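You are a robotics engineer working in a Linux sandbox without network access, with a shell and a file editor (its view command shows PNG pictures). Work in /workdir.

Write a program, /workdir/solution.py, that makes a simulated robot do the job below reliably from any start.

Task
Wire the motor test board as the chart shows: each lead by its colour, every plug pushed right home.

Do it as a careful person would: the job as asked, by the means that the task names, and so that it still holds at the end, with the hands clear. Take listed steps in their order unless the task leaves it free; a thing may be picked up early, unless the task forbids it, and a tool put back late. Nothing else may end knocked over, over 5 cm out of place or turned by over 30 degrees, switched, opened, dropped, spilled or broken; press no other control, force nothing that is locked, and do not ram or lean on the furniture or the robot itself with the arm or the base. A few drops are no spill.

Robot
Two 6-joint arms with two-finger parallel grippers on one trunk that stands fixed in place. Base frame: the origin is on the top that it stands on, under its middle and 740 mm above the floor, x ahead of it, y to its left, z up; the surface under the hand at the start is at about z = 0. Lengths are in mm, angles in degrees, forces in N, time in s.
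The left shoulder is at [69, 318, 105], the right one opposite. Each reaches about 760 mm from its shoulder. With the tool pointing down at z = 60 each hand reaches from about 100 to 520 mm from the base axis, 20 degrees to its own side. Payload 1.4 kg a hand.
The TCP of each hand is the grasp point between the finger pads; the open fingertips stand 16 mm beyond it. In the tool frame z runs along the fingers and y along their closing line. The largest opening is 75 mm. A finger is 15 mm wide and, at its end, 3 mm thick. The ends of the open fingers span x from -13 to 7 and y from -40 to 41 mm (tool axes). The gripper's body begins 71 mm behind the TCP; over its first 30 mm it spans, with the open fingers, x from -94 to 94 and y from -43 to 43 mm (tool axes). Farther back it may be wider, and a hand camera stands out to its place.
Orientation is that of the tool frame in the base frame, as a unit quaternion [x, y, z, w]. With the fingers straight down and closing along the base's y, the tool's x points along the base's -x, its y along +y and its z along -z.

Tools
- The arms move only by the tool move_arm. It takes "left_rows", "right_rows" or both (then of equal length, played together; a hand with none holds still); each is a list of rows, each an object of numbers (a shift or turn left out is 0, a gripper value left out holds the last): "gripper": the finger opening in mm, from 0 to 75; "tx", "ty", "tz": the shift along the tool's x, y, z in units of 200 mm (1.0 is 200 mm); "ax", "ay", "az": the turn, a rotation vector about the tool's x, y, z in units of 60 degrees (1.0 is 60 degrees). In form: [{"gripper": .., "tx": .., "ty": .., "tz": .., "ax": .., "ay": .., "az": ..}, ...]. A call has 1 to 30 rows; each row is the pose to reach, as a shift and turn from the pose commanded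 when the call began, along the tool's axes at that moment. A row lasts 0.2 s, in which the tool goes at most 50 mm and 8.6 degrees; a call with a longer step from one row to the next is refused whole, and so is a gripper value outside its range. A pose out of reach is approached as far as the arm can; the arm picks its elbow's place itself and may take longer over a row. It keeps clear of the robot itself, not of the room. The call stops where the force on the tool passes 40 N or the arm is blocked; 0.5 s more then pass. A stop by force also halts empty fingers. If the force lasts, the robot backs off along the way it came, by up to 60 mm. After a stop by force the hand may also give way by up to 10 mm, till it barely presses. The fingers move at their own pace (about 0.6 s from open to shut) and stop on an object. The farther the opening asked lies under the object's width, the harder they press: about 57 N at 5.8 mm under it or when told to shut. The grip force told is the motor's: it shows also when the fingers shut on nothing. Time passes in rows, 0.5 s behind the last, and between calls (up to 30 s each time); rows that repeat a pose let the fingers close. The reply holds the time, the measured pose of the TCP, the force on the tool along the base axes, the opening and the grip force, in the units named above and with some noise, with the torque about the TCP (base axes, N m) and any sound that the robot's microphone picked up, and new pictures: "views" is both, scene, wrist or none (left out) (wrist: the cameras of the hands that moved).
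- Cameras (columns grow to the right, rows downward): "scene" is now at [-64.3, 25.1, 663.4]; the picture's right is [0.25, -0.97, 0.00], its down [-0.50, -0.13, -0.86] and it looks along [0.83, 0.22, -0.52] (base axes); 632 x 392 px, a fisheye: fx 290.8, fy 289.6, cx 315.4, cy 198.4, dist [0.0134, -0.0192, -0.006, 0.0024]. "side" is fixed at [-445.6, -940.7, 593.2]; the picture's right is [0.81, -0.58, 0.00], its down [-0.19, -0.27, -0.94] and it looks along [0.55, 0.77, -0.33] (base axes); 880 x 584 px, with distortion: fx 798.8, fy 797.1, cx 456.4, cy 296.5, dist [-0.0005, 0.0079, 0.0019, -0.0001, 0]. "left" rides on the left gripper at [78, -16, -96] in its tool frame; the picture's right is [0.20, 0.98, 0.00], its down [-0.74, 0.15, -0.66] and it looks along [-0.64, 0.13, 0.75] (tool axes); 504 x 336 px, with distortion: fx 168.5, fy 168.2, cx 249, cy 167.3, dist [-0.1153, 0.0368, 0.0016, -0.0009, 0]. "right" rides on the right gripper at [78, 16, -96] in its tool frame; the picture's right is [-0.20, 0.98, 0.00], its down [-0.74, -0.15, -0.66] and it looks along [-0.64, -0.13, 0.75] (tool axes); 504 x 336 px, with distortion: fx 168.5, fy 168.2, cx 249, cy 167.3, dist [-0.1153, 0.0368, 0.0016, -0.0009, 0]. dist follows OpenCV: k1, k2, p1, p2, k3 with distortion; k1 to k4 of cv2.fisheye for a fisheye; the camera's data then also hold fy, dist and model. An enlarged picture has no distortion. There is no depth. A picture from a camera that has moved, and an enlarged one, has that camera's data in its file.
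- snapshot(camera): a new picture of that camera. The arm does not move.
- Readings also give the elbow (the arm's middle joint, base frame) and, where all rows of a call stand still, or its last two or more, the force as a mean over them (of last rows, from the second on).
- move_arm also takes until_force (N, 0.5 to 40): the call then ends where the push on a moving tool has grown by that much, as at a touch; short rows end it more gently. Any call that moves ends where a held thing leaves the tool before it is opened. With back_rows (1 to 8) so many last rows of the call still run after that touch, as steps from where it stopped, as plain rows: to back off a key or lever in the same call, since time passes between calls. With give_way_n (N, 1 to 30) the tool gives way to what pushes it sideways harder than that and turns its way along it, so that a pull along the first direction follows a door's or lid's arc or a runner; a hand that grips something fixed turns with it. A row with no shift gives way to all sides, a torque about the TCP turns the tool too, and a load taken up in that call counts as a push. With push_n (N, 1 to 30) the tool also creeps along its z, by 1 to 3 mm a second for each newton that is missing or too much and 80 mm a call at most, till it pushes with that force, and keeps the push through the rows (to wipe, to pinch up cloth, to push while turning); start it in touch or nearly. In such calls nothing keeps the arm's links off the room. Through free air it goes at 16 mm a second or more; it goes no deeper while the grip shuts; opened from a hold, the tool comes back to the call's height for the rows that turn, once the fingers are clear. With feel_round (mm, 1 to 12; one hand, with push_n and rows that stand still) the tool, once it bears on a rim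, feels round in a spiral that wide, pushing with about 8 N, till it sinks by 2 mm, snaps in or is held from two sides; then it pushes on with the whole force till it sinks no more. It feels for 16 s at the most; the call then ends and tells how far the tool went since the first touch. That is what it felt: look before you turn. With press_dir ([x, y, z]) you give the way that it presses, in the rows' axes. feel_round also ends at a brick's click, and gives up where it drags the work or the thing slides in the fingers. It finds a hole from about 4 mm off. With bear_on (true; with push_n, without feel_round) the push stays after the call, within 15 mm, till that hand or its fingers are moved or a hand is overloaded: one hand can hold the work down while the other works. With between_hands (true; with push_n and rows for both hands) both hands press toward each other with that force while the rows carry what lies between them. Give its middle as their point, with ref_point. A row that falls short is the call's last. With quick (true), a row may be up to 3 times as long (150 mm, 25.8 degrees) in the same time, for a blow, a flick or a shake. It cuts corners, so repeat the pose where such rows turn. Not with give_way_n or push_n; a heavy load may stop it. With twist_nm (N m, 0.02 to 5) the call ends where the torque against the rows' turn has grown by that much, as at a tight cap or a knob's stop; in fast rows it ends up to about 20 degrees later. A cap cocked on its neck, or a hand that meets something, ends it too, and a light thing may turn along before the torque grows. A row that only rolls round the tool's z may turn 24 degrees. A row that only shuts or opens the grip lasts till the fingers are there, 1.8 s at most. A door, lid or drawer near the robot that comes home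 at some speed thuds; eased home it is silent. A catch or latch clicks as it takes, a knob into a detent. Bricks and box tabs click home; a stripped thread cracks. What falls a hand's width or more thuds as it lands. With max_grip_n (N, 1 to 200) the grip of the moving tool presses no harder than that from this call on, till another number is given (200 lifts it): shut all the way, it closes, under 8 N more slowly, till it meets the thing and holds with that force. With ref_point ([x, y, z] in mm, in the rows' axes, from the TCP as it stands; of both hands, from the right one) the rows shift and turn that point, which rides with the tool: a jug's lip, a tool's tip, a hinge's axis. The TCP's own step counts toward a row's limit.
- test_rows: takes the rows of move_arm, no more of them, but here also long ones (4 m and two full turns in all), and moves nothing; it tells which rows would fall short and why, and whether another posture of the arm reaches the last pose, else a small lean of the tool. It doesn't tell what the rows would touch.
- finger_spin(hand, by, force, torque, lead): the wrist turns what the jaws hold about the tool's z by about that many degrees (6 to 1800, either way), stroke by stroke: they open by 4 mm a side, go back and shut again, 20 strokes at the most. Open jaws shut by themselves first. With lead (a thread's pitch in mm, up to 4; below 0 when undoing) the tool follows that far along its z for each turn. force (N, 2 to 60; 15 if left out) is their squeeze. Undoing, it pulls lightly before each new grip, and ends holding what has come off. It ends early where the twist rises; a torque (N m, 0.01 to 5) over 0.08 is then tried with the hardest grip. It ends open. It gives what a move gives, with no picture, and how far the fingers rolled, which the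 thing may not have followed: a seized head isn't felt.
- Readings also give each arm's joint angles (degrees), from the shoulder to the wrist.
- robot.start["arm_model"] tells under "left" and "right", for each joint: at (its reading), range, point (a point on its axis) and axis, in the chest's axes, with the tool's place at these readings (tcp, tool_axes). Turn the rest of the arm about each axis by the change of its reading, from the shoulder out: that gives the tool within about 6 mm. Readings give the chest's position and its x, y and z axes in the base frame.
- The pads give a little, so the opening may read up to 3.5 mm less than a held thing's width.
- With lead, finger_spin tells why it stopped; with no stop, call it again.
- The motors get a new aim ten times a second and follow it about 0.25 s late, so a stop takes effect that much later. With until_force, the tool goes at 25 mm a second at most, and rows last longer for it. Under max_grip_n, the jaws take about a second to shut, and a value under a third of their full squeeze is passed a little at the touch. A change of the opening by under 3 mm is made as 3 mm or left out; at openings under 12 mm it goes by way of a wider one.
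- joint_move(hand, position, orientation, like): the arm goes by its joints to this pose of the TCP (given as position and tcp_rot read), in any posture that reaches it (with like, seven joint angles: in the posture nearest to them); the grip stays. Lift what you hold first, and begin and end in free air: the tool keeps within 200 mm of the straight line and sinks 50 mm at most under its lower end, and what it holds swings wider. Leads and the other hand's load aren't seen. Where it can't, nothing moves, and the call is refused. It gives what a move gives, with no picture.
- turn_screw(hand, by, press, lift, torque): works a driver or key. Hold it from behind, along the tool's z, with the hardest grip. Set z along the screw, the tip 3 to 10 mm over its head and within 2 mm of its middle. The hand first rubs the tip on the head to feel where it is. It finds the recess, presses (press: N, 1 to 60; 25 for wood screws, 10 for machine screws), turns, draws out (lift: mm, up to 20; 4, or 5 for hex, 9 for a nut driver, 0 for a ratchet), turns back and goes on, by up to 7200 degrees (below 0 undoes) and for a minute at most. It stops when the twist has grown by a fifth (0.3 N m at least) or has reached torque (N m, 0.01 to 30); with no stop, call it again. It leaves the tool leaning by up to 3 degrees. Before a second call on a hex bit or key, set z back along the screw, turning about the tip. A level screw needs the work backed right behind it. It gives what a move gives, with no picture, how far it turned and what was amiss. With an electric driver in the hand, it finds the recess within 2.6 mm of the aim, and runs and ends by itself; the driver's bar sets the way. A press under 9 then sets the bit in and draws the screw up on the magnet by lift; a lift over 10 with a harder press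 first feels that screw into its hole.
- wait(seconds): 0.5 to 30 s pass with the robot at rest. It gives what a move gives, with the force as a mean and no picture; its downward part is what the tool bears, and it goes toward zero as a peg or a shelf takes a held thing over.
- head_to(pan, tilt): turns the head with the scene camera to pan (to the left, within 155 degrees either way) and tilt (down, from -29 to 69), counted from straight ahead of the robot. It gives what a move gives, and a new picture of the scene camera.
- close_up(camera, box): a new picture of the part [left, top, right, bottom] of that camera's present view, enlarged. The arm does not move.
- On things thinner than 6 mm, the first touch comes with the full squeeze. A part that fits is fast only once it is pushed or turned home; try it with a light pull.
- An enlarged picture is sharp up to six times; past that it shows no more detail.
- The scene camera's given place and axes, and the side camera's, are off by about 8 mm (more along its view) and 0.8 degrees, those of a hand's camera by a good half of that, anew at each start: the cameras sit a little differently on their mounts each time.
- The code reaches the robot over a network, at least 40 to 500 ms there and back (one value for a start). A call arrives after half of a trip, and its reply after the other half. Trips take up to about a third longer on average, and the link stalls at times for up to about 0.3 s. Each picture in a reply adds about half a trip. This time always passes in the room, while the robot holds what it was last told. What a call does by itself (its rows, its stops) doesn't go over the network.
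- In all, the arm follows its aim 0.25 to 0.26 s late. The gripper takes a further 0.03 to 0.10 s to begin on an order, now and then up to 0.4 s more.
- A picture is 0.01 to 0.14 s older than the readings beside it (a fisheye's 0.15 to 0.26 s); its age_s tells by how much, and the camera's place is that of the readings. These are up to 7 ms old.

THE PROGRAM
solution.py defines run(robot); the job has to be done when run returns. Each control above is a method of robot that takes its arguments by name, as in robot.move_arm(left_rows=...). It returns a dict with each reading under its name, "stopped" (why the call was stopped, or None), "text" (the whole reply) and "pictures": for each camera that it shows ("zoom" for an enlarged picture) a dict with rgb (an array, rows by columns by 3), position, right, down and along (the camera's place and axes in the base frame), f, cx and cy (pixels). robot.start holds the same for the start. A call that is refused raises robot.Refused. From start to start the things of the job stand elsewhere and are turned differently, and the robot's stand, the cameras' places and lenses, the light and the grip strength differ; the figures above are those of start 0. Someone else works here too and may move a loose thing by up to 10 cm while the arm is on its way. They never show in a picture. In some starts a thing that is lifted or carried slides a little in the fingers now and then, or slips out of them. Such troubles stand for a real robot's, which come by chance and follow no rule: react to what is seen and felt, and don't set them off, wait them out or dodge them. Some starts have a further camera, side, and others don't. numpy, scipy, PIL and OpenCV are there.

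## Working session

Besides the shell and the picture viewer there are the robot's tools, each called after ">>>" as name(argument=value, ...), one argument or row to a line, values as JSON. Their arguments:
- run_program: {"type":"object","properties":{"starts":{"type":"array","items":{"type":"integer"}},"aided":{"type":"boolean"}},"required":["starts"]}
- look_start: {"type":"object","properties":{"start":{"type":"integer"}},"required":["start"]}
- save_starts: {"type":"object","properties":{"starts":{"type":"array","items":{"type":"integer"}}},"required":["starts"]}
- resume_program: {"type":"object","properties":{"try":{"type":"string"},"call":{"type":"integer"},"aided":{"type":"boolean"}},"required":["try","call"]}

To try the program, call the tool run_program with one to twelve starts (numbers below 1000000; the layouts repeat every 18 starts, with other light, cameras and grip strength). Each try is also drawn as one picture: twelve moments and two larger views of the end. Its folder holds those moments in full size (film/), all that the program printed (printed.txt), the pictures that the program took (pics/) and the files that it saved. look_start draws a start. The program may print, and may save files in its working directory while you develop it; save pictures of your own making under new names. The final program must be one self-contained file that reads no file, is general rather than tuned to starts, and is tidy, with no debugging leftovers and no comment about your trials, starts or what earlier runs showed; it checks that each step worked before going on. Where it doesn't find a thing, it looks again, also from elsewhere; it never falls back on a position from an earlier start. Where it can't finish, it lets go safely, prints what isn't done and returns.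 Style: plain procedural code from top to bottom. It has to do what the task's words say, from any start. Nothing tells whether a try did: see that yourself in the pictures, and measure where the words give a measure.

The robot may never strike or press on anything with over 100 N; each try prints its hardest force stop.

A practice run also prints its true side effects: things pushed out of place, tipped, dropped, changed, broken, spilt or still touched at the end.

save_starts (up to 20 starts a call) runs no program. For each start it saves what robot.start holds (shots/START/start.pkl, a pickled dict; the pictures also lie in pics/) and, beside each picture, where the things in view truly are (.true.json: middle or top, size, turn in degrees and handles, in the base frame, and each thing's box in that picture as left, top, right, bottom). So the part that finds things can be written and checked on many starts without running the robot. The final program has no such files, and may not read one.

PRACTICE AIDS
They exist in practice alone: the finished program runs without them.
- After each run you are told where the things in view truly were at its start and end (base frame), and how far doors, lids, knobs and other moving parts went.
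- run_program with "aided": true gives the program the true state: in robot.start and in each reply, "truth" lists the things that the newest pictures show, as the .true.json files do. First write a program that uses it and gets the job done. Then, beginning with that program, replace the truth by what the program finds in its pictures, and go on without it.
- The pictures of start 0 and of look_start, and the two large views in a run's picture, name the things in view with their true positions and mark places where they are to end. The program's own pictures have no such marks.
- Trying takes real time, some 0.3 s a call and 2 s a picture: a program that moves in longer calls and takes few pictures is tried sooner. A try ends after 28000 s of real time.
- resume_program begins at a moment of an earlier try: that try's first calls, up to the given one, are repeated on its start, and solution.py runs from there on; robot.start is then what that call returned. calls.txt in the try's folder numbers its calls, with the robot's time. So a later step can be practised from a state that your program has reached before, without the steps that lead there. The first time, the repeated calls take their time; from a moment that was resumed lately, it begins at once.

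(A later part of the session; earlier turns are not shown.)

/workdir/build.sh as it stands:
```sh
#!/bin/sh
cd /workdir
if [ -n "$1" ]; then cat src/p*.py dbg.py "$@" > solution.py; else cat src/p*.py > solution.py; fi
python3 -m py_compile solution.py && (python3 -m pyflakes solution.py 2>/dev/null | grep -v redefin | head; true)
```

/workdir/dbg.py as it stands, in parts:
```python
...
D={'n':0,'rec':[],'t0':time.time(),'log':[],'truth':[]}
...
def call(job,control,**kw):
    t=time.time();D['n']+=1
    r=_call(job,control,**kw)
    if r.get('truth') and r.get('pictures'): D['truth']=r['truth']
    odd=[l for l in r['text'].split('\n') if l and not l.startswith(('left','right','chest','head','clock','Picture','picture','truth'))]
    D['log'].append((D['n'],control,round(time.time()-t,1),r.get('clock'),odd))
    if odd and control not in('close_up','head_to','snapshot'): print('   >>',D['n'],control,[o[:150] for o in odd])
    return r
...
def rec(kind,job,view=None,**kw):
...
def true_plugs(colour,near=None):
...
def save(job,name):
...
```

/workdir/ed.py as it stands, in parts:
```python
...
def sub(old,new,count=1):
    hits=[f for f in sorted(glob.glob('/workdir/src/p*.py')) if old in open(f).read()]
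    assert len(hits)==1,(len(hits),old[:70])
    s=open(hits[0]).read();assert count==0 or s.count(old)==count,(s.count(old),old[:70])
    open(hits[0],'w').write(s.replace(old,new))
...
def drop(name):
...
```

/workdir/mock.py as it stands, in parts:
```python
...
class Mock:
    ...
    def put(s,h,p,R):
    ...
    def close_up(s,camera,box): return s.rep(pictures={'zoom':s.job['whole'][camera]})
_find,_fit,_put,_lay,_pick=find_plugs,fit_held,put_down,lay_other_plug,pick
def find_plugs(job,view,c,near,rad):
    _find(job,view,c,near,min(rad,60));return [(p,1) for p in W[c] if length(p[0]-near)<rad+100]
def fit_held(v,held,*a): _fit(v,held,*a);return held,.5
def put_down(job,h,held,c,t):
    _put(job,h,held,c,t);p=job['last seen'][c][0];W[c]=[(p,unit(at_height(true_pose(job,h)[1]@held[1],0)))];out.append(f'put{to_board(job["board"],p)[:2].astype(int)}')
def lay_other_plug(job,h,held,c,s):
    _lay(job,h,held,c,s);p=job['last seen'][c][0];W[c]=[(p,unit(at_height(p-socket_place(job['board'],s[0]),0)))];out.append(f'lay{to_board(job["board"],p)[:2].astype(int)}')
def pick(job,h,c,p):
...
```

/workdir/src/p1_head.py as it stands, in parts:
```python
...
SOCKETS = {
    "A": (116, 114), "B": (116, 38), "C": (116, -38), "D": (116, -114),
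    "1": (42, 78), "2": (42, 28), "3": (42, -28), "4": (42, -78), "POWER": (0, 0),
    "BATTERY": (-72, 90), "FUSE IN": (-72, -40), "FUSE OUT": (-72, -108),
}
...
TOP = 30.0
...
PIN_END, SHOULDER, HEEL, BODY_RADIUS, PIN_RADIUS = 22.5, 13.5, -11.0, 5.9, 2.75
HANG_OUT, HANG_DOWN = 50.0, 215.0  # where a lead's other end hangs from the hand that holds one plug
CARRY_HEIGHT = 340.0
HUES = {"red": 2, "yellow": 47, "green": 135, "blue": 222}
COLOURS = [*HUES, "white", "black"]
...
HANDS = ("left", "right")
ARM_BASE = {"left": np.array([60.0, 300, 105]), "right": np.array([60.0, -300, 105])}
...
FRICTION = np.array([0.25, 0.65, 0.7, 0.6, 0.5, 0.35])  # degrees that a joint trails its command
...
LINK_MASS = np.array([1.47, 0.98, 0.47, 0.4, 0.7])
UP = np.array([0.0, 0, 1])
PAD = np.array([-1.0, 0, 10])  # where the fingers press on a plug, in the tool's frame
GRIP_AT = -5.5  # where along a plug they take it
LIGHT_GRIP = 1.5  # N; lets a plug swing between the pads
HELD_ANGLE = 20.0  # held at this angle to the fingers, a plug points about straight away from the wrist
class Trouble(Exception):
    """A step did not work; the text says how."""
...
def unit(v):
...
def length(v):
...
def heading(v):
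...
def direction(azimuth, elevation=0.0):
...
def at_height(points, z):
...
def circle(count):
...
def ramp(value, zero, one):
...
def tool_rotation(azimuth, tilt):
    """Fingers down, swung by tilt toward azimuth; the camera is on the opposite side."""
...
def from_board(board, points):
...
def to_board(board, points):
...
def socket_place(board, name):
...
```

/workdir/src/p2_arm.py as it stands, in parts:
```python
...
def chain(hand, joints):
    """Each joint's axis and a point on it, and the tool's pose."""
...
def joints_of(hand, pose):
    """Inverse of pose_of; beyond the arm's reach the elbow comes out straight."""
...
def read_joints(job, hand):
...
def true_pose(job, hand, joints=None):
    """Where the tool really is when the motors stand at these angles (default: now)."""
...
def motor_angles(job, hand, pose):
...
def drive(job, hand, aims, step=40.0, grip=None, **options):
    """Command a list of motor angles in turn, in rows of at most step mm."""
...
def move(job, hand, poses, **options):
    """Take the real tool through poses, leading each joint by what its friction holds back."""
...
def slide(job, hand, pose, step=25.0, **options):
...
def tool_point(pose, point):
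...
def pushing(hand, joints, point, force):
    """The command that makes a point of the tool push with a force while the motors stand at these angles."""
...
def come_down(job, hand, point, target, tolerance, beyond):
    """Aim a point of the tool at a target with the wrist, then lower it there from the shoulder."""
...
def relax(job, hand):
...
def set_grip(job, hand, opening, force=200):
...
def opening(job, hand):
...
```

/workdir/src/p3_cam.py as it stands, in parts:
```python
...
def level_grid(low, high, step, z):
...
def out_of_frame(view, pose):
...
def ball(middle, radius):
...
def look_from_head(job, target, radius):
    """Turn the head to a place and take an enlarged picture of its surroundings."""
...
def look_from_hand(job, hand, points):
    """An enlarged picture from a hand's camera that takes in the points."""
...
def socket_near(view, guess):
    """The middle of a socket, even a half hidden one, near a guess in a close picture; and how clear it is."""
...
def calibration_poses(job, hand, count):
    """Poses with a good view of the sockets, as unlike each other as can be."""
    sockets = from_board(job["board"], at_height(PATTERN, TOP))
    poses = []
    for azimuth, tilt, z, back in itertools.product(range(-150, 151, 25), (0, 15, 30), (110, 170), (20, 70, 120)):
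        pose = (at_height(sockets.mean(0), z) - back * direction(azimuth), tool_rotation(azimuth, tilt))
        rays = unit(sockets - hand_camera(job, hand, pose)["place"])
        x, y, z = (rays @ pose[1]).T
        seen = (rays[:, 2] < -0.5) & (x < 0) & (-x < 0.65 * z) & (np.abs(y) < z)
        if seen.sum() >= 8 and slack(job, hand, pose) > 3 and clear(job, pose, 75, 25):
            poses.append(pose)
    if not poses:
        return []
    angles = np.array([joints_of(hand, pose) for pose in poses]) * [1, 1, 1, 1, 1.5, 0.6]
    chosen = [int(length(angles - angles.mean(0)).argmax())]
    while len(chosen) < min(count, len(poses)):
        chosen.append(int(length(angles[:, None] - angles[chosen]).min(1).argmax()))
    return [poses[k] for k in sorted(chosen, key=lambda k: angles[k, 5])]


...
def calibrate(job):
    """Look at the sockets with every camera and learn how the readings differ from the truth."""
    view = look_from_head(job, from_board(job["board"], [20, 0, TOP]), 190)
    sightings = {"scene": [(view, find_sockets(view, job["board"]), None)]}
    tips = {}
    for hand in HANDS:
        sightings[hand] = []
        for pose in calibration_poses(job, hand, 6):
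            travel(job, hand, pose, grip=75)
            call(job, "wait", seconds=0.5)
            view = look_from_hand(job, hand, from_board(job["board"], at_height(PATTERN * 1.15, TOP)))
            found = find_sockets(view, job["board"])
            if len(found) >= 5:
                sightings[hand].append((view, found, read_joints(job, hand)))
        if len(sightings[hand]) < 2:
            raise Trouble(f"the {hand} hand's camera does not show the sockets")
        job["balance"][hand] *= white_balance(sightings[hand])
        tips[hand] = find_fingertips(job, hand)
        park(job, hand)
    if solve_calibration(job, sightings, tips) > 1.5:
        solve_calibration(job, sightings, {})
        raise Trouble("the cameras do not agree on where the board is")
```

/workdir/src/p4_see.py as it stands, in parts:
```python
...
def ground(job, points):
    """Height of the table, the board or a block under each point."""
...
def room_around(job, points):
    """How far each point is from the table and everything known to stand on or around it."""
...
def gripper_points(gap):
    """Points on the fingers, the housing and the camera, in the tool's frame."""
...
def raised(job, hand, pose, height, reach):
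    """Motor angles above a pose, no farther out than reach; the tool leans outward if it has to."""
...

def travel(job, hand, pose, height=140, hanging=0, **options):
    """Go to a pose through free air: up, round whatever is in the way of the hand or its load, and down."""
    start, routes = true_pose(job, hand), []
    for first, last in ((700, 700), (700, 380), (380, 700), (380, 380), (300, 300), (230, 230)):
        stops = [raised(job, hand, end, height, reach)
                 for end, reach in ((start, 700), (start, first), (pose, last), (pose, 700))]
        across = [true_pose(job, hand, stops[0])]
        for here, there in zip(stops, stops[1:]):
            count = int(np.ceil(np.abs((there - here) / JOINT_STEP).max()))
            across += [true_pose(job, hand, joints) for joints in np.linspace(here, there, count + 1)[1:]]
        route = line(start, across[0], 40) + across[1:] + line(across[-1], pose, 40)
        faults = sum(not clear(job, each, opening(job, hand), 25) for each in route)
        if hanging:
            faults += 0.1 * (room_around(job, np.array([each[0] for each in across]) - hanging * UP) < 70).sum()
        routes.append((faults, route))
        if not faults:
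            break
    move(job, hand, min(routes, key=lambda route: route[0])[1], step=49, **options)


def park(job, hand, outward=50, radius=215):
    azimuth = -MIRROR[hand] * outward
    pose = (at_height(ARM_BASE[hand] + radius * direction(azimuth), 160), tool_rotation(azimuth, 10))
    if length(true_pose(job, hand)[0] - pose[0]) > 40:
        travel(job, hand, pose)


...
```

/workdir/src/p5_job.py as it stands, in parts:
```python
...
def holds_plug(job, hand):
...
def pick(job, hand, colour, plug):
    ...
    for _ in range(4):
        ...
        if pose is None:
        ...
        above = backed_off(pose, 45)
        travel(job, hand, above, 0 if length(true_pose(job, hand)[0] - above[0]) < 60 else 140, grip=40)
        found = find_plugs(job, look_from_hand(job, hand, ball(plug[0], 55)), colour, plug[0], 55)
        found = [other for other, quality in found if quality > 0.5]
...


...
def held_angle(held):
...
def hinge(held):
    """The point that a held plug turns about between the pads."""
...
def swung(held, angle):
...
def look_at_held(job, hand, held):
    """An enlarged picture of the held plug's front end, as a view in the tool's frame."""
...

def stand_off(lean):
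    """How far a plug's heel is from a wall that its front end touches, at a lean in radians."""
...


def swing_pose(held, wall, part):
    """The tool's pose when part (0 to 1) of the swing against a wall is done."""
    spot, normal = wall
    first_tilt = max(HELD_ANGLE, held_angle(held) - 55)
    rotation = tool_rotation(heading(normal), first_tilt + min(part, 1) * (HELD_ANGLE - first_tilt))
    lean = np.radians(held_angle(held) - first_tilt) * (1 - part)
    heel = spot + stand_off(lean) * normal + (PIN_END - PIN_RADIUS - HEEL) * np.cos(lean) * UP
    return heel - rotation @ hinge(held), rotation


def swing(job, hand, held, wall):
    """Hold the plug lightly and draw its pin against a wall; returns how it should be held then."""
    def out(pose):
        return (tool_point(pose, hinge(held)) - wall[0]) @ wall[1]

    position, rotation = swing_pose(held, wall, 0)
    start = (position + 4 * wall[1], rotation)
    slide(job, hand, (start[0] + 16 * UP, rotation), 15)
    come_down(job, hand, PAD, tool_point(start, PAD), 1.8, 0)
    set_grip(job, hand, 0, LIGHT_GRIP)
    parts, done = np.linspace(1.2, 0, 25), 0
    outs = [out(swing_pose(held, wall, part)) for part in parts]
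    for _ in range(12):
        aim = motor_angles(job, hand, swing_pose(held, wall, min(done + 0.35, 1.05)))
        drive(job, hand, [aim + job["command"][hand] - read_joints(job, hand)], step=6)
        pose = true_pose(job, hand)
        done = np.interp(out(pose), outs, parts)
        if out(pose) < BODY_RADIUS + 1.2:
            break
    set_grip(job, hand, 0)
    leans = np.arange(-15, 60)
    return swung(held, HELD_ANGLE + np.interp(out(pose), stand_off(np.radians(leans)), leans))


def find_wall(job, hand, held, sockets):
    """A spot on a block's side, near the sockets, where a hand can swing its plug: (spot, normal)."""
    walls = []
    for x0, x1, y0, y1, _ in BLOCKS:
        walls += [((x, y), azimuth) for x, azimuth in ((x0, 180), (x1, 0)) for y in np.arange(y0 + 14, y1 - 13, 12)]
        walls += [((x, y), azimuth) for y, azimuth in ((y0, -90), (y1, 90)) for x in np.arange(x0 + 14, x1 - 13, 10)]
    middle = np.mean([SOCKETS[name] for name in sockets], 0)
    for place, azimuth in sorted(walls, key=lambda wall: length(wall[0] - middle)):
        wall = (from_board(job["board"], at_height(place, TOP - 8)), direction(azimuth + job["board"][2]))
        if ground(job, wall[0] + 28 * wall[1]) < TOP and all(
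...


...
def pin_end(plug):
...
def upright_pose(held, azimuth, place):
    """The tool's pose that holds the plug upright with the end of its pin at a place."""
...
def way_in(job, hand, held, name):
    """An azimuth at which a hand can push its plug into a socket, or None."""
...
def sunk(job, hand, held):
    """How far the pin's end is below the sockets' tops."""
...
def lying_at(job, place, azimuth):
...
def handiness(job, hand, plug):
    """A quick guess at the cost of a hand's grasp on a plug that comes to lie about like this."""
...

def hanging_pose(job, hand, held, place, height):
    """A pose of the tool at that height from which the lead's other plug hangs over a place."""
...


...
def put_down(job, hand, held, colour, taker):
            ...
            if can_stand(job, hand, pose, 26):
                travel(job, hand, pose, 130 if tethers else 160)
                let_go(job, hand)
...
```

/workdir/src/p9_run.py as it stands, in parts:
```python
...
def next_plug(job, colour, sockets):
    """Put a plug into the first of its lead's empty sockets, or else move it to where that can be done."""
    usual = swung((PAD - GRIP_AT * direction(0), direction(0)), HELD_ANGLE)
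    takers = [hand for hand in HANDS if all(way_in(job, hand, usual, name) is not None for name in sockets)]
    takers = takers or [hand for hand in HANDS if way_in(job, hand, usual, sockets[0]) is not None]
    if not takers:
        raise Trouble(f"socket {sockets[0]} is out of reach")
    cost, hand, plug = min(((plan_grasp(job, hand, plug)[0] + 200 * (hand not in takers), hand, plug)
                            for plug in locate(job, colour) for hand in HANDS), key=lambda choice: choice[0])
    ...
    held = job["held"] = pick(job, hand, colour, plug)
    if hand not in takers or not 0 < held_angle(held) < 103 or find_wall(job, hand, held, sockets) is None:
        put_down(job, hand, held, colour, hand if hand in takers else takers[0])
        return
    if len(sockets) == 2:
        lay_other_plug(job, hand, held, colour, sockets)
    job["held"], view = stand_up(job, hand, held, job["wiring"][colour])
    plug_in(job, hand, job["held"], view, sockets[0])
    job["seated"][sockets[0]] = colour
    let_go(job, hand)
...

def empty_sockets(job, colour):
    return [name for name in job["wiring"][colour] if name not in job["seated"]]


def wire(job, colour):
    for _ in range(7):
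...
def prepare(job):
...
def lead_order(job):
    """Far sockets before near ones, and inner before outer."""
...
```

View /workdir/v/a.png

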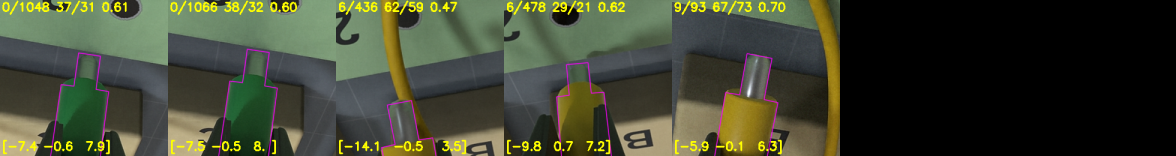

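```bash
cd /workdir && cat > e.py <<'E'
from ed import *
put('''
def clear(job, hand, pose, gap, margin):
    """Whether the gripper keeps a margin at a pose; toward the fingertips the margin shrinks to nothing."""
    outline = gripper_points(gap)
    points = pose[0] + outline @ pose[1].T
    upper_arm = np.linspace(*chain(hand, joints_of(hand, pose))[1][1:3], 8)
    room = np.minimum(room_around(job, points), length(points[:, None] - upper_arm).min(1) - 42)
    return (room > margin * ramp(outline[:, 2], 16, -72) - 1.5).all()
''')
sub('clear(job, pose,','clear(job, hand, pose,',0) if False else None
import glob,re
for f in glob.glob('src/p*.py'):
    s=open(f).read();s=re.sub(r'clear\(job, (?!hand)','clear(job, hand, ',s);open(f,'w').write(s)
sub('''        found = find_plugs(job, look_from_hand(job, hand, ball(plug[0], 55))''','''        call(job, "wait", seconds=0.5)
        found = find_plugs(job, look_from_hand(job, hand, ball(plug[0], 55))''')
sub("        travel(job, hand, above, 0 if length(true_pose(job, hand)[0] - above[0]) < 60 else 140, grip=40)","        travel(job, hand, above, grip=40)")
sub('''def travel(job, hand, pose, height=140, hanging=0, **options):
    """Go to a pose through free air: up, round whatever is in the way of the hand or its load, and down."""
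    start, routes = true_pose(job, hand), []
''','''def travel_height(job, start, end):
    """A short way is taken directly; a long one above the board, or above the arches of the leads on it."""
    if length((end - start)[:2]) < 70:
        return 0
    way = np.linspace(start, end, 20)[:, :2]
    return 190 if any(length(way - socket_place(job["board"], name)[:2]).min() < 150 for name in job["seated"]) else 130


def travel(job, hand, pose, height=None, hanging=0, **options):
    """Go to a pose through free air: up, round whatever is in the way of the hand or its load, and down."""
    start, routes = true_pose(job, hand), []
    height = height or max(travel_height(job, start[0], pose[0]), start[0][2], pose[0][2])
''')
put('''
def swing_pose(held, wall, part):
    """The tool's pose when part (0 to 1) of the swing against a wall is done."""
    spot, normal = wall
    first_tilt = max(HELD_ANGLE, held_angle(held) - 55)
    rotation = tool_rotation(heading(normal), first_tilt + min(part, 1) * (HELD_ANGLE - first_tilt))
    lean = (held_angle(held) - first_tilt) * (1 - part)
    heel = spot + PIN_RADIUS * normal + SWING_ARM * direction(heading(normal), 90 - lean)
    return heel - rotation @ hinge(held), rotation


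def swing(job, hand, held, wall):
    """Hold the plug lightly and draw its pin against a wall until the plug stands upright."""
    def out(pose):
        return (tool_point(pose, hinge(held)) - wall[0]) @ wall[1] - PIN_RADIUS

    position, rotation = swing_pose(held, wall, 0)
    start = (position + 4 * wall[1], rotation)
    slide(job, hand, (start[0] + 16 * UP, rotation), 15)
    come_down(job, hand, PAD, tool_point(start, PAD), 1.8, 0)
    set_grip(job, hand, 0, LIGHT_GRIP)
    parts = np.linspace(1, 0, 21)
    outs = [out(swing_pose(held, wall, part)) for part in parts]
    for _ in range(12):
        left = out(true_pose(job, hand))
        if left < 2.5:
            break
        position, rotation = pose = swing_pose(held, wall, min(np.interp(left, outs, parts) + 0.15, 1))
        press_on(job, hand, (position + (max(left - 7, -2) - out(pose)) * wall[1], rotation))
    set_grip(job, hand, 0)


def firmly_held(job, hand, held):
    x, _, z = hinge(held)
    return holds_plug(job, hand) and -14 < x < 2 and -1 < z < 14.5 and 2 < held_angle(held) < 106


def stand_up(job, hand, held, colour):
    """Bring the held plug in line with the fingers; returns it and the view that shows it so."""
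    sockets, expected, spread = job["wiring"][colour], held, 5
    wall = find_wall(job, hand, held, sockets)
    rotation = swing_pose(held, wall, 0)[1]
    travel(job, hand, (at_height(wall[0], TOP + 16) - rotation @ pin_end(held), rotation))
    for _ in range(5):
        view = look_at_held(job, hand, expected)
        held, clearness = fit_held([view], colour, expected, 3, spread)
        job["held"] = held
        if clearness < 0.3 or not firmly_held(job, hand, held):
            raise Trouble("the plug has slipped in the fingers")
        if held_angle(held) < HELD_ANGLE + 12 and way_in(job, hand, held, empty_sockets(job, colour)[0]) is not None:
            return held, view
        wall = find_wall(job, hand, held, sockets)
        if wall is None:
            raise Trouble("there is no room to stand the plug up")
        swing(job, hand, held, wall)
        expected, spread = swung(held, HELD_ANGLE + 3), 8
    raise Trouble("the plug does not swing")
''','find_wall')
drop('stand_off')
sub('''    slide(job, hand, (start[0] + 16 * UP, rotation), 15)
''','''    travel(job, hand, (start[0] + 18 * UP, rotation))
''')
sub('''        press_on(job, hand, (position + (max(left - 7, -2) - out(pose)) * wall[1], rotation))
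    set_grip(job, hand, 0)
''','''        press_on(job, hand, (position + (max(left - 7, -2) - out(pose)) * wall[1], rotation))
    set_grip(job, hand, 0)
    slide(job, hand, (true_pose(job, hand)[0] + 6 * wall[1] + 24 * UP, rotation), 12)
''')
put('''
def press_on(job, hand, pose):
    """Step toward a pose against a resistance, keeping up the load that each joint bears already."""
    joints, aim = read_joints(job, hand), motor_angles(job, hand, pose)
    lead = job["command"][hand] - joints
    load = lead - np.clip(lead, -FRICTION, FRICTION)
    drive(job, hand, [aim + load + FRICTION * np.clip((aim - joints) / 0.15, -1, 1)], step=12)
''','slide')
sub('''HANG_OUT, HANG_DOWN = 50.0, 215.0''','''SWING_ARM = PIN_END - PIN_RADIUS - HEEL
HANG_OUT, HANG_DOWN = 45.0, 215.0''')
sub('at_height(place, TOP - 8)','at_height(place, TOP - 9)')
put('''
def touch_and_look(job, hand, held, colour, view, socket, azimuth, side):
    """Rest the pin beside a socket; returns the held plug and the socket's place as they show there."""
    beside = socket + 2 * direction(azimuth) + 10.5 * side * direction(azimuth + 90)
    travel(job, hand, upright_pose(held, azimuth, beside + 12 * UP))
    come_down(job, hand, pin_end(held), beside, 2, 7)
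    close = look_at_held(job, hand, held)
    held, _ = fit_held([close, view], colour, held, 2, 3)
    pose = true_pose(job, hand)
    ray = unit(pin_end(held) - close["place"])
    depth_error = sunk(job, hand, held) / (pose[1] @ ray)[2]
    if abs(depth_error) > 10 or not firmly_held(job, hand, held):
        raise Trouble("the plug has slipped in the fingers")
    seen, clearness = socket_near(out_of_frame(close, pose), socket)
    return (held[0] + depth_error * ray, held[1]), seen if clearness > 0.3 else socket


def push_home(job, hand, held, azimuth, place):
    """Push down on a pin that rests at a place, till it has snapped in and sinks no more; returns whether it did."""
    job["sounds"].clear()
    home = motor_angles(job, hand, upright_pose(held, azimuth, place - 9 * UP))
    for force in (8, 17, 24, 29, 33):
        before = sunk(job, hand, held)
        drive(job, hand, [pushing(hand, home, pin_end(held), -force * UP)], step=10)
        if sunk(job, hand, held) < 1.3 or job["sounds"] and force > 20 and sunk(job, hand, held) < before + 0.7:
            break
    depth = sunk(job, hand, held)
    relax(job, hand)
    return job["sounds"][-1:] == ["snap"] and depth > 6


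def plug_in(job, hand, held, colour, view, name):
    """Set the pin on a socket, and around it if it does not drop in there, and push the plug home."""
    azimuth = way_in(job, hand, held, name)
    around = level_grid((-4, -4), (4.1, 4.1), 0.5, 0).reshape(-1, 3)
    for side in (1, -1, 1):
        plug, socket = touch_and_look(job, hand, held, colour, view, socket_place(job["board"], name), azimuth,
                                      side * (np.sign(azimuth) or 1))
        chances = np.exp(-length(around) ** 2 / 5)
        for _ in range(4):
            aim = socket + around[((length(around[:, None] - around) < 1.6) @ chances).argmax()]
            slide(job, hand, upright_pose(plug, azimuth, aim + 7 * UP), 12)
            come_down(job, hand, pin_end(plug), aim, 0.7, 8)
            landed = at_height(tool_point(true_pose(job, hand), pin_end(plug)), TOP)
            if sunk(job, hand, plug) > 0.5 and push_home(job, hand, plug, azimuth, landed):
                return
            chances *= ramp(length(socket + around - landed), 0.5, 2) + 0.1
    raise Trouble(f"the plug does not go into socket {name}")


def flat_room(job, plug, step=1):
    """How much empty ground, level within a step, lies all round a plug, up to 50 mm."""
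    radii = np.arange(5, 55, 5)
    points = plug[0] + radii[:, None, None] * at_height(circle(16), 0)
    level = np.abs(ground(job, points) + BODY_RADIUS - plug[0][2]) < step
    return 5 * np.cumprod((level & (room_around(job, points + 30 * UP) > 14)).all(1)).sum()


def hanging_pose(job, hand, place, height):
    """A pose of the tool at that height from which the lead's other plug hangs over a place."""
    outward = at_height(place - ARM_BASE[hand], 0)
    place = at_height(ARM_BASE[hand], 0) + max(length(outward) - HANG_OUT, NEAREST) * unit(outward)
    return true_pose(job, hand, raised(job, hand, (place, tool_rotation(heading(outward), 30)), height, 700))


def trail(job, hand, socket):
    """The direction from a socket in which a lead's loose plug is easy to take, wherever it comes to rest."""
    def cost(azimuth):
        spots = [lying_at(job, socket + distance * direction(azimuth), azimuth) for distance in (125, 150, 175, 215)]
        cramped = length((spots[-1][0] - ARM_BASE[hand])[:2]) < NEAREST + 15
        return 300 * cramped + sum(handiness(job, hand, spot) for spot in spots[:3]) + sum(
            30 * (spot[0][2] > TOP) - 20 * np.sqrt(flat_room(job, spot, 13)) for spot in spots)

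    return direction(min(range(0, 360, 6), key=cost))


def lay_other_plug(job, hand, colour, name):
    """Lift the whole lead, set its hanging plug down and trail it toward a socket."""
    socket = socket_place(job["board"], name)
    way = trail(job, hand, socket)
    job["last seen"][colour] = [socket + 150 * way]
    travel(job, hand, hanging_pose(job, hand, socket + 225 * way, CARRY_HEIGHT), CARRY_HEIGHT, HANG_DOWN)
    if not holds_plug(job, hand):
        raise Trouble("the plug has slipped out of the fingers")
    move(job, hand, [hanging_pose(job, hand, socket + distance * way, HANG_DOWN - down)
                     for distance, down in ((225, -50), (225, 0), (190, 35), (140, 60), (90, 70))], step=22)
''','hanging_pose')
sub('''CARRY_HEIGHT = 340.0
''','''CARRY_HEIGHT = 330.0
''')
sub('''UP = np.array([0.0, 0, 1])
''','''NEAREST = 205.0  # a raised hand keeps this far from its arm's base
UP = np.array([0.0, 0, 1])
''')
sub('''        lay_other_plug(job, hand, held, colour, sockets)
    job["held"], view = stand_up(job, hand, held, job["wiring"][colour])
    plug_in(job, hand, job["held"], view, sockets[0])
''','''        lay_other_plug(job, hand, colour, sockets[0])
    held, view = stand_up(job, hand, held, colour)
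    plug_in(job, hand, held, colour, view, sockets[0])
''')
sub('find_wall(job, hand, held, sockets) is None:\n        put_down','not find_wall(job, hand, held, job["wiring"][colour]):\n        put_down')
sub('travel(job, hand, pose, 130 if tethers else 160)','travel(job, hand, pose)')
E
python3 e.py
python3 - <<'E'
s=open('/workdir/dbg.py').read()
s=s.replace("    if odd and control not in('close_up','head_to','snapshot'): print('   >>',D['n'],control,[o[:150] for o in odd])","    odd=[o[:170] for o in odd if not o.startswith('stops so far')]\n    if odd and control not in('close_up','head_to','snapshot'): log('   >>',control,odd)")
open('/workdir/dbg.py','w').write(s)
E
cat > m3.py <<'E'
def hook(name,after=None,before=None):
    f=globals()[name]
    def g(*a,**k):
        if before: before(*a,**k)
        r=f(*a,**k)
        if after: after(r,*a,**k)
        return r
    globals()[name]=g
def B(job,p): return to_board(job['board'],p).round().astype(int)
def f1(x): return round(float(x),1)
_print=print
def log(*a): _print(f"[{D['n']} t{D['job']['reply']['clock']:.0f} r{time.time()-D['t0']:.0f}]",*a,file=D['f'],flush=True)
class Enough(BaseException): pass
def print(*a):
    log('!!',*a);D['troubles']=D.get('troubles',0)+1
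    if 'Traceback' in str(a) or 'File' in str(a): _print(*a)
def tr(job): return [(B(job,t['centre']).tolist(),t.get('tilt')) for t in true_plugs(D['c'])]
def begin(job,c,s):
    D.update(c=c);call(job,'wait',seconds=.5);save(job,f"job{D['n']}");log('==',c,s)
    if D.get('troubles',0)>=TROUBLES or time.time()-D['t0']>SECONDS: raise Enough
hook('solve_calibration',lambda r,job,s,t:log('cal',round(r,2),job['board'],list(t),[len(v) for v in s.values()]))
hook('next_plug',before=begin)
hook('find_plugs',lambda r,job,v,c,near,rad:(rec('hand' if rad<100 else 'head',job,v,near=near,radius=rad,colour=c),log('  see',rad,[(B(job,p[0]).tolist(),round(heading(p[1])),round(float(q),2)) for p,q in r[:3]])))
hook('pick',lambda r,job,h,c,p:log(' picked',h,hinge(r),round(held_angle(r)),opening(job,h)))
hook('put_down',lambda r,job,*a:log(' put down',B(job,job['last seen'][D['c']][0])))
hook('lay_other_plug',lambda r,job,*a:log(' laid',B(job,job['last seen'][D['c']][0])))
hook('look_at_held',lambda r,job,h,held:rec('held',job,r,hand=h,colour=D['c'],held=held))
hook('fit_held',lambda r,v,c,held,*a:log('  held',hinge(r[0]),f1(held_angle(r[0])),'exp',f1(held_angle(held)),round(float(r[1]),2),opening(D['job'],D['job']['busy']),tr(D['job'])))
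def step(r,job,h,p):
    held,w=D['sw'];q=tool_point(true_pose(job,h),hinge(held))-w[0];D['steps'].append(f"{q@w[1]-PIN_RADIUS:.0f},{q[2]:.0f},{(job['command'][h]-read_joints(job,h))[3]:.1f}")
hook('press_on',step)
hook('swing',lambda r,job,h,held,w:log('  swung at',B(job,w[0]),round(heading(w[1])),*D['steps']),lambda job,h,held,w:D.update(sw=(held,w),steps=[]))
hook('socket_near',lambda r,v,g:D.update(sq=r[1]))
hook('touch_and_look',lambda r,job,h,held,c,v,s,az,side:log('  touch az',round(az),'hinge',hinge(r[0]),'socket off',(r[1]-s)[:2],round(D['sq'],2)))
hook('come_down',lambda r,job,h,p,t,tol,b:tol<1 and log('  down',tool_point(true_pose(job,h),p)-t))
hook('pushing',lambda r,h,j,p,f:D['steps'].append(f1(TOP-tool_point(true_pose(D['job'],h),p)[2])))
hook('push_home',lambda r,job,h,held,az,s:log('  push',r,tool_point(true_pose(job,h),pin_end(held))-s,job['sounds'],D['steps']),lambda *a:D.update(steps=[]))
def main(job):
    D['job']=job;D['f']=open('log.txt','w')
    try:
        if 'wiring' not in job: prepare(job)
        for c in ORDER or lead_order(job): wire(job,c)
    except Enough: pass
    for h in HANDS: park(job,h)
    rec('end',job,look_from_head(job,from_board(job['board'],[20,0,40]),230))
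    _print(len(job['seated']),'seated',D.get('troubles',0),'troubles',round(time.time()-D['t0']),'s')
ORDER=None;TROUBLES=4;SECONDS=1200
E
python3 - <<'E'
s=open('/workdir/mock.py').read()
s=s.replace("def fit_held(v,held,*a): _fit(v,held,*a)","def fit_held(v,c,held,*a): _fit(v,c,held,*a)").replace("def lay_other_plug(job,h,held,c,s):\n    _lay(job,h,held,c,s)","def lay_other_plug(job,h,c,s):\n    _lay(job,h,c,s)").replace("socket_place(job['board'],s[0])","socket_place(job['board'],s)")
s=s.replace("_find,_fit","def touch_and_look(job,h,held,c,v,s,az,side): travel(job,h,upright_pose(held,az,s+12*UP));return held,s\n_find,_fit",1)
open('/workdir/mock.py','w').write(s)
E
OMP_NUM_THREADS=1 python3 mock.py 023 && ./build.sh m3.py
```

```text
023_start0 [323.2 202.6  -0.1] 12 987 cpu 12 | yellow l93 lay[ 40 167] l65 | green r66 put[ -99 -320] l66 lay[  28 -159] l66 | blue l94 lay[ 84 260] l66 | white r66 put[ -99 -320] l66 lay[  15 -225] l66 | black l93 lay[ -87 -121] l66 | red l83 lay[-118  232] l65
023_start2 [310.1  48.8  -5.7] 12 946 cpu 12 | yellow l103 lay[ 41 168] l69 | green r70 lay[  40 -167] l67 | blue l70 lay[ 85 260] l65 | white r-38 put[ 100 -320] r65 lay[  84 -260] r64 | black l79 lay[-146   31] l63 | red l64 lay[-10 226] l66
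023_start6 [325.  -68.4   0.9] 12 940 cpu 12 | yellow l84 lay[ 42 169] r67 | green r75 lay[  39 -166] r69 | blue l66 lay[ 87 261] l75 | white r-46 put[  99 -320] r66 lay[  67 -255] r65 | black l65 lay[-98 112] r66 | red l63 lay[-23 231] l65
023_start9 [333.6 -10.5  -1.2] 12 930 cpu 11 | yellow l80 lay[ 38 166] l78 | green r75 lay[  30 -161] r78 | blue l66 lay[ 81 260] l70 | white r-99 put[  99 -320] r66 lay[  17 -227] r73 | black l64 lay[-135  -63] l66 | red l73 lay[-13 228] l65
```

```bash
cd /workdir && cat > e.py <<'E'
from ed import *
put('''
def empty_sockets(job, colour):
    """The sockets that a lead has yet to go into, the outer one first."""
    return sorted(set(job["wiring"][colour]) - set(job["seated"]), key=lambda name: -length(SOCKETS[name]))
''')
put('''
def takers(job, name):
    """The hands that can push a plug into a socket."""
    usual = swung((PAD - GRIP_AT * direction(0), direction(0)), HELD_ANGLE)
    return [hand for hand in HANDS if way_in(job, hand, usual, name) is not None]
''','way_in')
sub('''    usual = swung((PAD - GRIP_AT * direction(0), direction(0)), HELD_ANGLE)
    takers = [hand for hand in HANDS if all(way_in(job, hand, usual, name) is not None for name in sockets)]
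    takers = takers or [hand for hand in HANDS if way_in(job, hand, usual, sockets[0]) is not None]
    if not takers:
''','''    hands = takers(job, sockets[0])
    if not hands:
''')
sub('200 * (hand not in takers)','200 * (hand not in hands)')
sub('if hand not in takers or','if hand not in hands or')
sub('hand if hand in takers else takers[0]','hand if hand in hands else hands[0]')
sub('def trail(job, hand, socket):','def trail(job, hand, socket, next_hands):')
sub('''        return 300 * cramped + sum(handiness(job, hand, spot) for spot in spots[:3]) + sum(
            30 * (spot[0][2] > TOP) - 20 * np.sqrt(flat_room(job, spot, 13)) for spot in spots)
''','''        awkward = min(sum(handiness(job, each, spot) for spot in spots[:3]) for each in next_hands or HANDS)
        roomy = sum((spot[0][2] < TOP) * np.sqrt(flat_room(job, spot, 13)) for spot in spots)
        return 300 * cramped + awkward - 20 * roomy
''')
sub('''def lay_other_plug(job, hand, colour, name):
    """Lift the whole lead, set its hanging plug down and trail it toward a socket."""
    socket = socket_place(job["board"], name)
    way = trail(job, hand, socket)
''','''def lay_other_plug(job, hand, colour, sockets):
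    """Lift the whole lead, set its hanging plug down and trail it toward the first socket."""
    socket = socket_place(job["board"], sockets[0])
    way = trail(job, hand, socket, takers(job, sockets[1]))
''')
sub('lay_other_plug(job, hand, colour, sockets[0])','lay_other_plug(job, hand, colour, sockets)')
E
python3 e.py; sed -i "s/socket_place(job\['board'\],s)/socket_place(job['board'],s[0])/" mock.py; OMP_NUM_THREADS=1 python3 mock.py 023 && ./build.sh m3.py
```

```text
023_start0 [323.2 202.6  -0.1] 12 988 cpu 11 | yellow l93 lay[ 40 167] l65 | green r66 put[ -99 -320] l66 lay[  28 -159] l66 | blue l94 lay[ 84 260] l66 | white r66 put[ -99 -320] l66 lay[  15 -225] l66 | black l93 lay[-214  -61] l63 | red l83 lay[-118  232] l65
023_start2 [310.1  48.8  -5.7] 12 950 cpu 12 | yellow l103 lay[ 41 168] l69 | green r70 lay[  40 -167] l67 | blue l70 lay[ 85 260] l65 | white r-38 put[ 100 -320] r65 lay[  84 -260] r64 | black l79 lay[ -72 -257] r63 | red l64 lay[-10 226] l66
023_start6 [325.  -68.4   0.9] 12 952 cpu 12 | yellow l84 lay[ 42 169] r67 | green r75 lay[  39 -166] r69 | blue l66 lay[ 87 261] l75 | white r-46 put[  99 -320] r66 lay[  67 -255] r65 | black l65 lay[ -74 -257] r64 | red l63 lay[-194    3] l66
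023_start9 [333.6 -10.5  -1.2] 12 932 cpu 12 | yellow l80 lay[ 38 166] l78 | green r75 lay[  30 -161] r78 | blue l66 lay[ 81 260] l70 | white r-99 put[  99 -320] r66 lay[  17 -227] r73 | black l64 lay[ -68 -257] r64 | red l73 lay[-13 228] l65
```

>>> run_program(
  starts=[0,2,6,9],
  aided=true,
)

```text
start 0: the program ran to its end; ended at 499 s after 344 calls; force stops 0; side effects: none; picture: runs/025_start0/film.png
truly, at the start (base frame, mm): red lead middle [134.0, 759.0, 3.0]; red plug middle [107.0, 679.0, 6.0], turned -5.0 degrees; red plug middle [149.0, 676.0, 6.0], turned 176.0 degrees; black lead middle [316.0, 774.0, 3.0]; black plug middle [285.0, 695.0, 6.0], turned -7.0 degrees; black plug middle [327.0, 690.0, 6.0], turned 174.0 degrees; blue lead middle [493.0, 672.0, 3.0]; blue plug middle [467.0, 592.0, 6.0], turned -4.0 degrees; blue plug middle [509.0, 589.0, 6.0], turned 177.0 degrees; yellow lead middle [424.0, 684.0, 3.0]; yellow plug middle [394.0, 605.0, 6.0], turned -8.0 degrees; yellow plug middle [435.0, 600.0, 6.0], turned 174.0 degrees; green lead middle [449.0, -236.0, 3.0]; green plug middle [414.0, -159.0, 6.0], turned -170.0 degrees; green plug middle [455.0, -152.0, 6.0], turned 10.0 degrees; white lead middle [531.0, -347.0, 3.0]
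truly, at the end (base frame, mm): red lead middle [134.0, 759.0, 3.0]; red plug middle [107.0, 679.0, 6.0], turned -5.0 degrees; red plug middle [149.0, 676.0, 6.0], turned 176.0 degrees; black lead middle [316.0, 774.0, 3.0]; black plug middle [285.0, 695.0, 6.0], turned -7.0 degrees; black plug middle [327.0, 690.0, 6.0], turned 174.0 degrees; blue lead middle [493.0, 672.0, 3.0]; blue plug middle [467.0, 592.0, 6.0], turned -4.0 degrees; blue plug middle [509.0, 589.0, 6.0], turned 177.0 degrees; yellow lead middle [430.0, 264.0, 79.0]; yellow plug middle [362.0, 232.0, 44.0], turned 144.0 degrees; yellow plug middle [436.0, 242.0, 44.0], turned -168.0 degrees; green lead middle [431.0, 133.0, 50.0]; green plug middle [397.0, 181.0, 28.0], turned -62.0 degrees; green plug middle [437.0, 168.0, 44.0], turned -50.0 degrees; white lead middle [531.0, -347.0, 3.0]
3 seated 4 troubles 593 s

start 2: the program ran to its end; ended at 195 s after 143 calls; force stops 1, the hardest at 40 N; side effects: none; picture: runs/025_start2/film.png
truly, at the start (base frame, mm): red lead middle [209.0, 579.0, 3.0]; red plug middle [214.0, 494.0, 6.0], turned 17.0 degrees; red plug middle [254.0, 507.0, 6.0], turned -162.0 degrees; black lead middle [293.0, 634.0, 3.0]; black plug middle [293.0, 549.0, 6.0], turned 14.0 degrees; black plug middle [333.0, 560.0, 6.0], turned -165.0 degrees; blue lead middle [470.0, 516.0, 3.0]; blue plug middle [445.0, 435.0, 6.0], turned -3.0 degrees; blue plug middle [487.0, 433.0, 6.0], turned 178.0 degrees; yellow lead middle [586.0, 600.0, 3.0]; yellow plug middle [531.0, 535.0, 6.0], turned -27.0 degrees; yellow plug middle [569.0, 517.0, 6.0], turned 154.0 degrees; green lead middle [472.0, -463.0, 3.0]; green plug middle [425.0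, -393.0, 6.0], turned -160.0 degrees; green plug middle [465.0, -379.0, 6.0], turned 19.0 degrees; white lead middle [625.0, -414.0, 3.0]
truly, at the end (base frame, mm): red lead middle [209.0, 579.0, 3.0]; red plug middle [214.0, 494.0, 6.0], turned 17.0 degrees; red plug middle [254.0, 507.0, 6.0], turned -162.0 degrees; black lead middle [293.0, 634.0, 3.0]; black plug middle [293.0, 549.0, 6.0], turned 14.0 degrees; black plug middle [333.0, 560.0, 6.0], turned -165.0 degrees; blue lead middle [443.0, 509.0, 3.0]; blue plug middle [443.0, 433.0, 6.0], turned -163.0 degrees; blue plug middle [482.0, 426.0, 6.0], turned -161.0 degrees; yellow lead middle [511.0, 590.0, 3.0]; yellow plug middle [455.0, 508.0, 6.0], turned 168.0 degrees; yellow plug middle [565.0, 514.0, 6.0], turned -167.0 degrees; green lead middle [472.0, -463.0, 3.0]; green plug middle [425.0, -393.0, 6.0], turned -160.0 degrees; green plug middle [465.0, -379.0, 6.0], turned 19.0 degrees; white lead middle [625.0, -414.0, 3.0]
0 seated 4 troubles 170 s

start 6: the program ran to its end; ended at 372 s after 252 calls; force stops 0; side effects: none; picture: runs/025_start6/film.png
truly, at the start (base frame, mm): red lead middle [220.0, 514.0, 3.0]; red plug middle [183.0, 438.0, 6.0], turned -13.0 degrees; red plug middle [224.0, 430.0, 6.0], turned 168.0 degrees; black lead middle [384.0, 409.0, 3.0]; black plug middle [357.0, 329.0, 6.0], turned -5.0 degrees; black plug middle [399.0, 325.0, 6.0], turned 176.0 degrees; blue lead middle [464.0, 413.0, 3.0]; blue plug middle [458.0, 338.0, 6.0], turned -7.0 degrees; blue plug middle [500.0, 333.0, 6.0], turned 173.0 degrees; yellow lead middle [485.0, 550.0, 3.0]; yellow plug middle [451.0, 473.0, 6.0], turned 97.0 degrees; yellow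 plug middle [493.0, 466.0, 6.0], turned 172.0 degrees; green lead middle [435.0, -514.0, 3.0]; green plug middle [408.0, -434.0, 6.0], turned -175.0 degrees; green plug middle [450.0, -430.0, 6.0], turned 4.0 degrees; white lead middle [602.0, -539.0, 3.0]
truly, at the end (base frame, mm): red lead middle [220.0, 514.0, 3.0]; red plug middle [183.0, 438.0, 6.0], turned -13.0 degrees; red plug middle [224.0, 430.0, 6.0], turned 168.0 degrees; black lead middle [384.0, 409.0, 3.0]; black plug middle [357.0, 329.0, 6.0], turned -5.0 degrees; black plug middle [399.0, 325.0, 6.0], turned 176.0 degrees; blue lead middle [464.0, 413.0, 3.0]; blue plug middle [458.0, 338.0, 6.0], turned -7.0 degrees; blue plug middle [500.0, 333.0, 6.0], turned 173.0 degrees; yellow lead middle [376.0, 174.0, 8.0]; yellow plug middle [432.0, 139.0, 8.0], turned -39.0 degrees; yellow plug middle [393.0, 206.0, 8.0], turned -24.0 degrees; green lead middle [435.0, -514.0, 3.0]; green plug middle [408.0, -434.0, 6.0], turned -175.0 degrees; green plug middle [450.0, -430.0, 6.0], turned 4.0 degrees; white lead middle [602.0, -539.0, 3.0]
0 seated 4 troubles 442 s

start 9: the program ran to its end; ended at 496 s after 382 calls; force stops 0; side effects: none; picture: runs/025_start9/film.png
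truly, at the start (base frame, mm): red lead middle [155.0, 516.0, 3.0]; red plug middle [153.0, 432.0, 6.0], turned 12.0 degrees; red plug middle [194.0, 441.0, 6.0], turned -167.0 degrees; black lead middle [312.0, 469.0, 3.0]; black plug middle [271.0, 395.0, 6.0], turned -15.0 degrees; black plug middle [312.0, 385.0, 6.0], turned 166.0 degrees; blue lead middle [490.0, 428.0, 3.0]; blue plug middle [466.0, 347.0, 6.0], turned -3.0 degrees; blue plug middle [508.0, 345.0, 6.0], turned 178.0 degrees; yellow lead middle [505.0, 489.0, 4.0]; yellow plug middle [482.0, 407.0, 6.0], turned -7.0 degrees; yellow plug middle [523.0, 406.0, 6.0], turned -2.0 degrees; green lead middle [454.0, -535.0, 3.0]; green plug middle [434.0, -453.0, 6.0], turned -180.0 degrees; green plug middle [476.0, -453.0, 6.0], turned -1.0 degrees; white lead middle [568.0, -617.0, 3.0]
truly, at the end (base frame, mm): red lead middle [155.0, 516.0, 3.0]; red plug middle [153.0, 432.0, 6.0], turned 12.0 degrees; red plug middle [194.0, 441.0, 6.0], turned -167.0 degrees; black lead middle [312.0, 469.0, 3.0]; black plug middle [271.0, 395.0, 6.0], turned -15.0 degrees; black plug middle [312.0, 385.0, 6.0], turned 166.0 degrees; blue lead middle [490.0, 428.0, 3.0]; blue plug middle [466.0, 347.0, 6.0], turned -3.0 degrees; blue plug middle [508.0, 345.0, 6.0], turned 178.0 degrees; yellow lead middle [412.0, 231.0, 8.0]; yellow plug middle [429.0, 186.0, 7.0], turned -48.0 degrees; yellow plug middle [454.0, 242.0, 8.0], turned 168.0 degrees; green lead middle [454.0, -535.0, 3.0]; green plug middle [434.0, -453.0, 6.0], turned -180.0 degrees; green plug middle [476.0, -453.0, 6.0], turned -1.0 degrees; white lead middle [568.0, -617.0, 3.0]
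0 seated 4 troubles 756 s
```

```bash
cd /workdir; for s in 0 2; do echo == $s; cut -c1-175 runs/025_start$s/log.txt | sed 's/ t[0-9]* r[0-9]*\]//' | head -70; done
```

```text
== 0
[60 cal 0.4 [322.4 201.9  -0. ] ['left', 'right'] [1, 6, 5]
[67 == yellow ['B', '2']
[69   see 360 [([115, 397, 6], -95, 0.53)]
[71   see 180 [([115, 396, 6], -96, 0.7)]
[74   see 55 [([113, 395, 6], -97, 1.07), ([73, 400, 6], -97, 1.06)]
[81  picked left [-9.6  0.  13.1] 101 9.8
[83  laid [ 41 168  30]
[85   held [-11.9  -0.   14.7] 95.2 exp 100.6 0.87 9.8 [([28, 130, 21], 69), ([-35, -26, 56], 53)]
[85 !! yellow lead: the plug has slipped in the fingers
[90  put down [-100 -250    6]
[91 == yellow ['B', '2']
[94   see 180 [([-94, -245, 6], -154, 1.04)]
[97   see 55 [([-95, -244, 6], -149, 0.98)]
[102  picked left [-7.6 -0.   9. ] 63 10.1
[104  laid [ 41 168  30]
[106   held [-7.1  0.3  9.2] 56.1 exp 63.2 0.82 10.1 [([42, 193, 11], 64), ([72, 31, 62], 31)]
[118   swung at [59 30 21] 0 18,26,0.6 17,28,2.0 16,29,3.3 12,30,4.1 5,32,4.0 -1,31,3.6
[119   held [-7.5  0.4  7.9] 16.0 exp 23.0 0.59 10.1 [([44, 194, 11], 66), ([63, 31, 68], 7)]
[123   held [-7.4  0.4  7.8] 15.9 exp 16.0 0.64 10.1 [([66, 184, 16], 67), ([114, 26, 53], 2)]
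[123   touch az -9 hinge [-5.2 -0.   3.8] socket off [-2.5  2.7] 0.49
[127   down [-0.4  0.2 -1.7]
[129    >> move_arm ['heard: snap']
[133   push True [ 0.1 -0.5 -9.2] ['snap'] [1.7, 5.2, 11.0, 12.1, 17.3]
[137 == yellow ['2']
[140   see 180 [([68, 180, 18], 145, 0.59)]
[143   see 55 [([66, 183, 18], 125, 0.54)]
[146   see 55 [([69, 180, 18], 124, 0.54)]
[151  picked left [-6.5  0.   7.3] 79 10.5
[153   held [-2.1  0.4  9.7] 60.6 exp 79.3 0.66 10.5 [([73, 33, 51], 33), ([113, 40, 44], 2)]
[166   swung at [59 30 21] 0 30,28,0.3 21,22,0.7 19,26,0.7 16,27,2.0 13,29,3.2 7,30,3.5 1,31,3.6
[167   held [-3. -0.  8.] 26.1 exp 23.0 0.67 10.1 [([67, 31, 67], 5), ([114, 40, 44], 1)]
[171   held [-3. -0.  8.] 26.4 exp 26.1 0.69 10.1 [([43, 20, 53], 1), ([114, 40, 44], 1)]
[171   touch az -13 hinge [-2.8 -0.1  7.5] socket off [-2.8  0.2] 0.48
[175   down [ 2.1 -0.3  0.1]
[178   down [ 0.3  0.9 -2. ]
[180    >> move_arm ['heard: snap']
[183   push True [-0.2  0.3 -8.8] ['snap'] [2.0, 5.1, 10.6, 15.7]
[187 == green ['C', '3']
[190   see 360 []
[192   see 360 []
[194   see 360 [([93, -367, 6], 96, 0.89), ([134, -359, 6], 97, 0.82)]
[196   see 180 [([92, -366, 6], 99, 1.02), ([134, -359, 6], 99, 1.02)]
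[199   see 55 [([130, -354, 6], 100, 1.01), ([90, -361, 6], 100, 0.99)]
[204  picked right [-5.4  0.   6.6] 65 10.5
[209  put down [-100 -320    6]
[210 == green ['C', '3']
[214   see 180 [([-109, -330, 6], -106, 1.07), ([59, -284, 7], 34, 0.75)]
[217   see 55 [([65, -281, 6], 38, 1.05)]
[222  picked left [-8.9 -0.   8.9] 64 10.1
[224  laid [  41 -168   30]
[226   held [-7.6  0.   9.3] 62.6 exp 64.0 0.77 10.1 [([82, -142, 17], 90), ([75, -32, 61], 43)]
[237   swung at [ 59 -30  21] 0 20,23,-0.3 15,28,1.4 12,29,2.5 6,31,3.1 1,32,3.7
[238   held [-8.1 -0.2  8.5] 28.3 exp 23.0 0.69 10.1 [([82, -142, 17], 90), ([67, -30, 65], 7)]
[242   held [-8.1 -0.2  8.5] 28.4 exp 28.3 0.72 10.1 [([85, -142, 17], 90), ([114, -50, 53], 0)]
[242   touch az -20 hinge [-8.1 -0.2  8.5] socket off [-1.9  3.7] 0.47
[247   down [-0.5 -0.  -1.7]
[249    >> move_arm ['heard: snap']
[253   push True [ 0.1 -0.7 -9.3] ['snap'] [1.7, 5.7, 12.1, 17.9, 19.2]
[257 == green ['3']
[260   see 180 [([84, -144, 18], -71, 1.05), ([148, -44, 56], 141, 0.38), ([197, -27, 6], 144, 0.37)]
[263   see 55 [([86, -143, 18], -73, 1.08)]
[269 !! green lead: the fingers did not close on the plug alone
[273 == green ['3']
[276   see 180 [([84, -145, 18], -68, 1.06), ([196, -29, 7], 136, 0.4), ([148, -45, 57], 135, 0.39)]
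[279   see 55 [([85, -139, 20], -68, 0.96)]
[288 !! green lead: the fingers did not close on the plug alone
[292 == green ['3']
[295   see 180 [([64, -167, 19], -39, 0.73)]
[298   see 55 [([66, -165, 18], -41, 0.81)]
[306  picked left [2.6 0.  8. ] -91 10.1
== 2
[63 cal 0.6 [310.2  48.3  -6. ] ['left', 'right'] [1, 6, 6]
[70 == yellow ['B', '2']
[72   see 360 [([164, 500, 7], -111, 0.6), ([204, 486, 6], -112, 0.59)]
[74   see 180 [([202, 485, 7], -113, 0.76), ([163, 499, 6], -114, 0.75)]
[77   see 55 [([210, 503, 8], -114, 0.88), ([170, 519, 7], -117, 0.85)]
[80   see 55 [([161, 509, 6], -117, 1.08), ([199, 493, 6], -116, 1.07)]
[88 !! yellow lead: the fingers did not close on the plug alone
[92 == yellow ['B', '2']
[95   see 180 [([202, 485, 6], -113, 0.78), ([164, 499, 6], -112, 0.77)]
[98   see 55 [([164, 512, 6], -115, 1.06), ([202, 497, 6], -116, 1.02)]
[102 !! yellow lead: the fingers did not close on the plug alone
[106    >> wait ['stopped (left hand): the force on the tool passed its limit at 40 N (the readings are from after the stop); the commanded pose is now the measured
[106 == yellow ['B', '2']
[109   see 180 [([202, 485, 6], -114, 0.75), ([147, 501, 6], -125, 0.72)]
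[112   see 55 [([138, 507, 6], -127, 1.08), ([192, 490, 6], -116, 1.05)]
[116 !! yellow lead: the fingers did not close on the plug alone
[120 == yellow ['B', '2']
[123   see 180 [([127, 486, 6], -119, 0.82), ([201, 483, 6], -103, 0.75)]
[126   see 55 [([117, 489, 6], -123, 1.07)]
[136 !! yellow lead: the fingers did not close on the plug alone
[140 == yellow ['B', '2']
```

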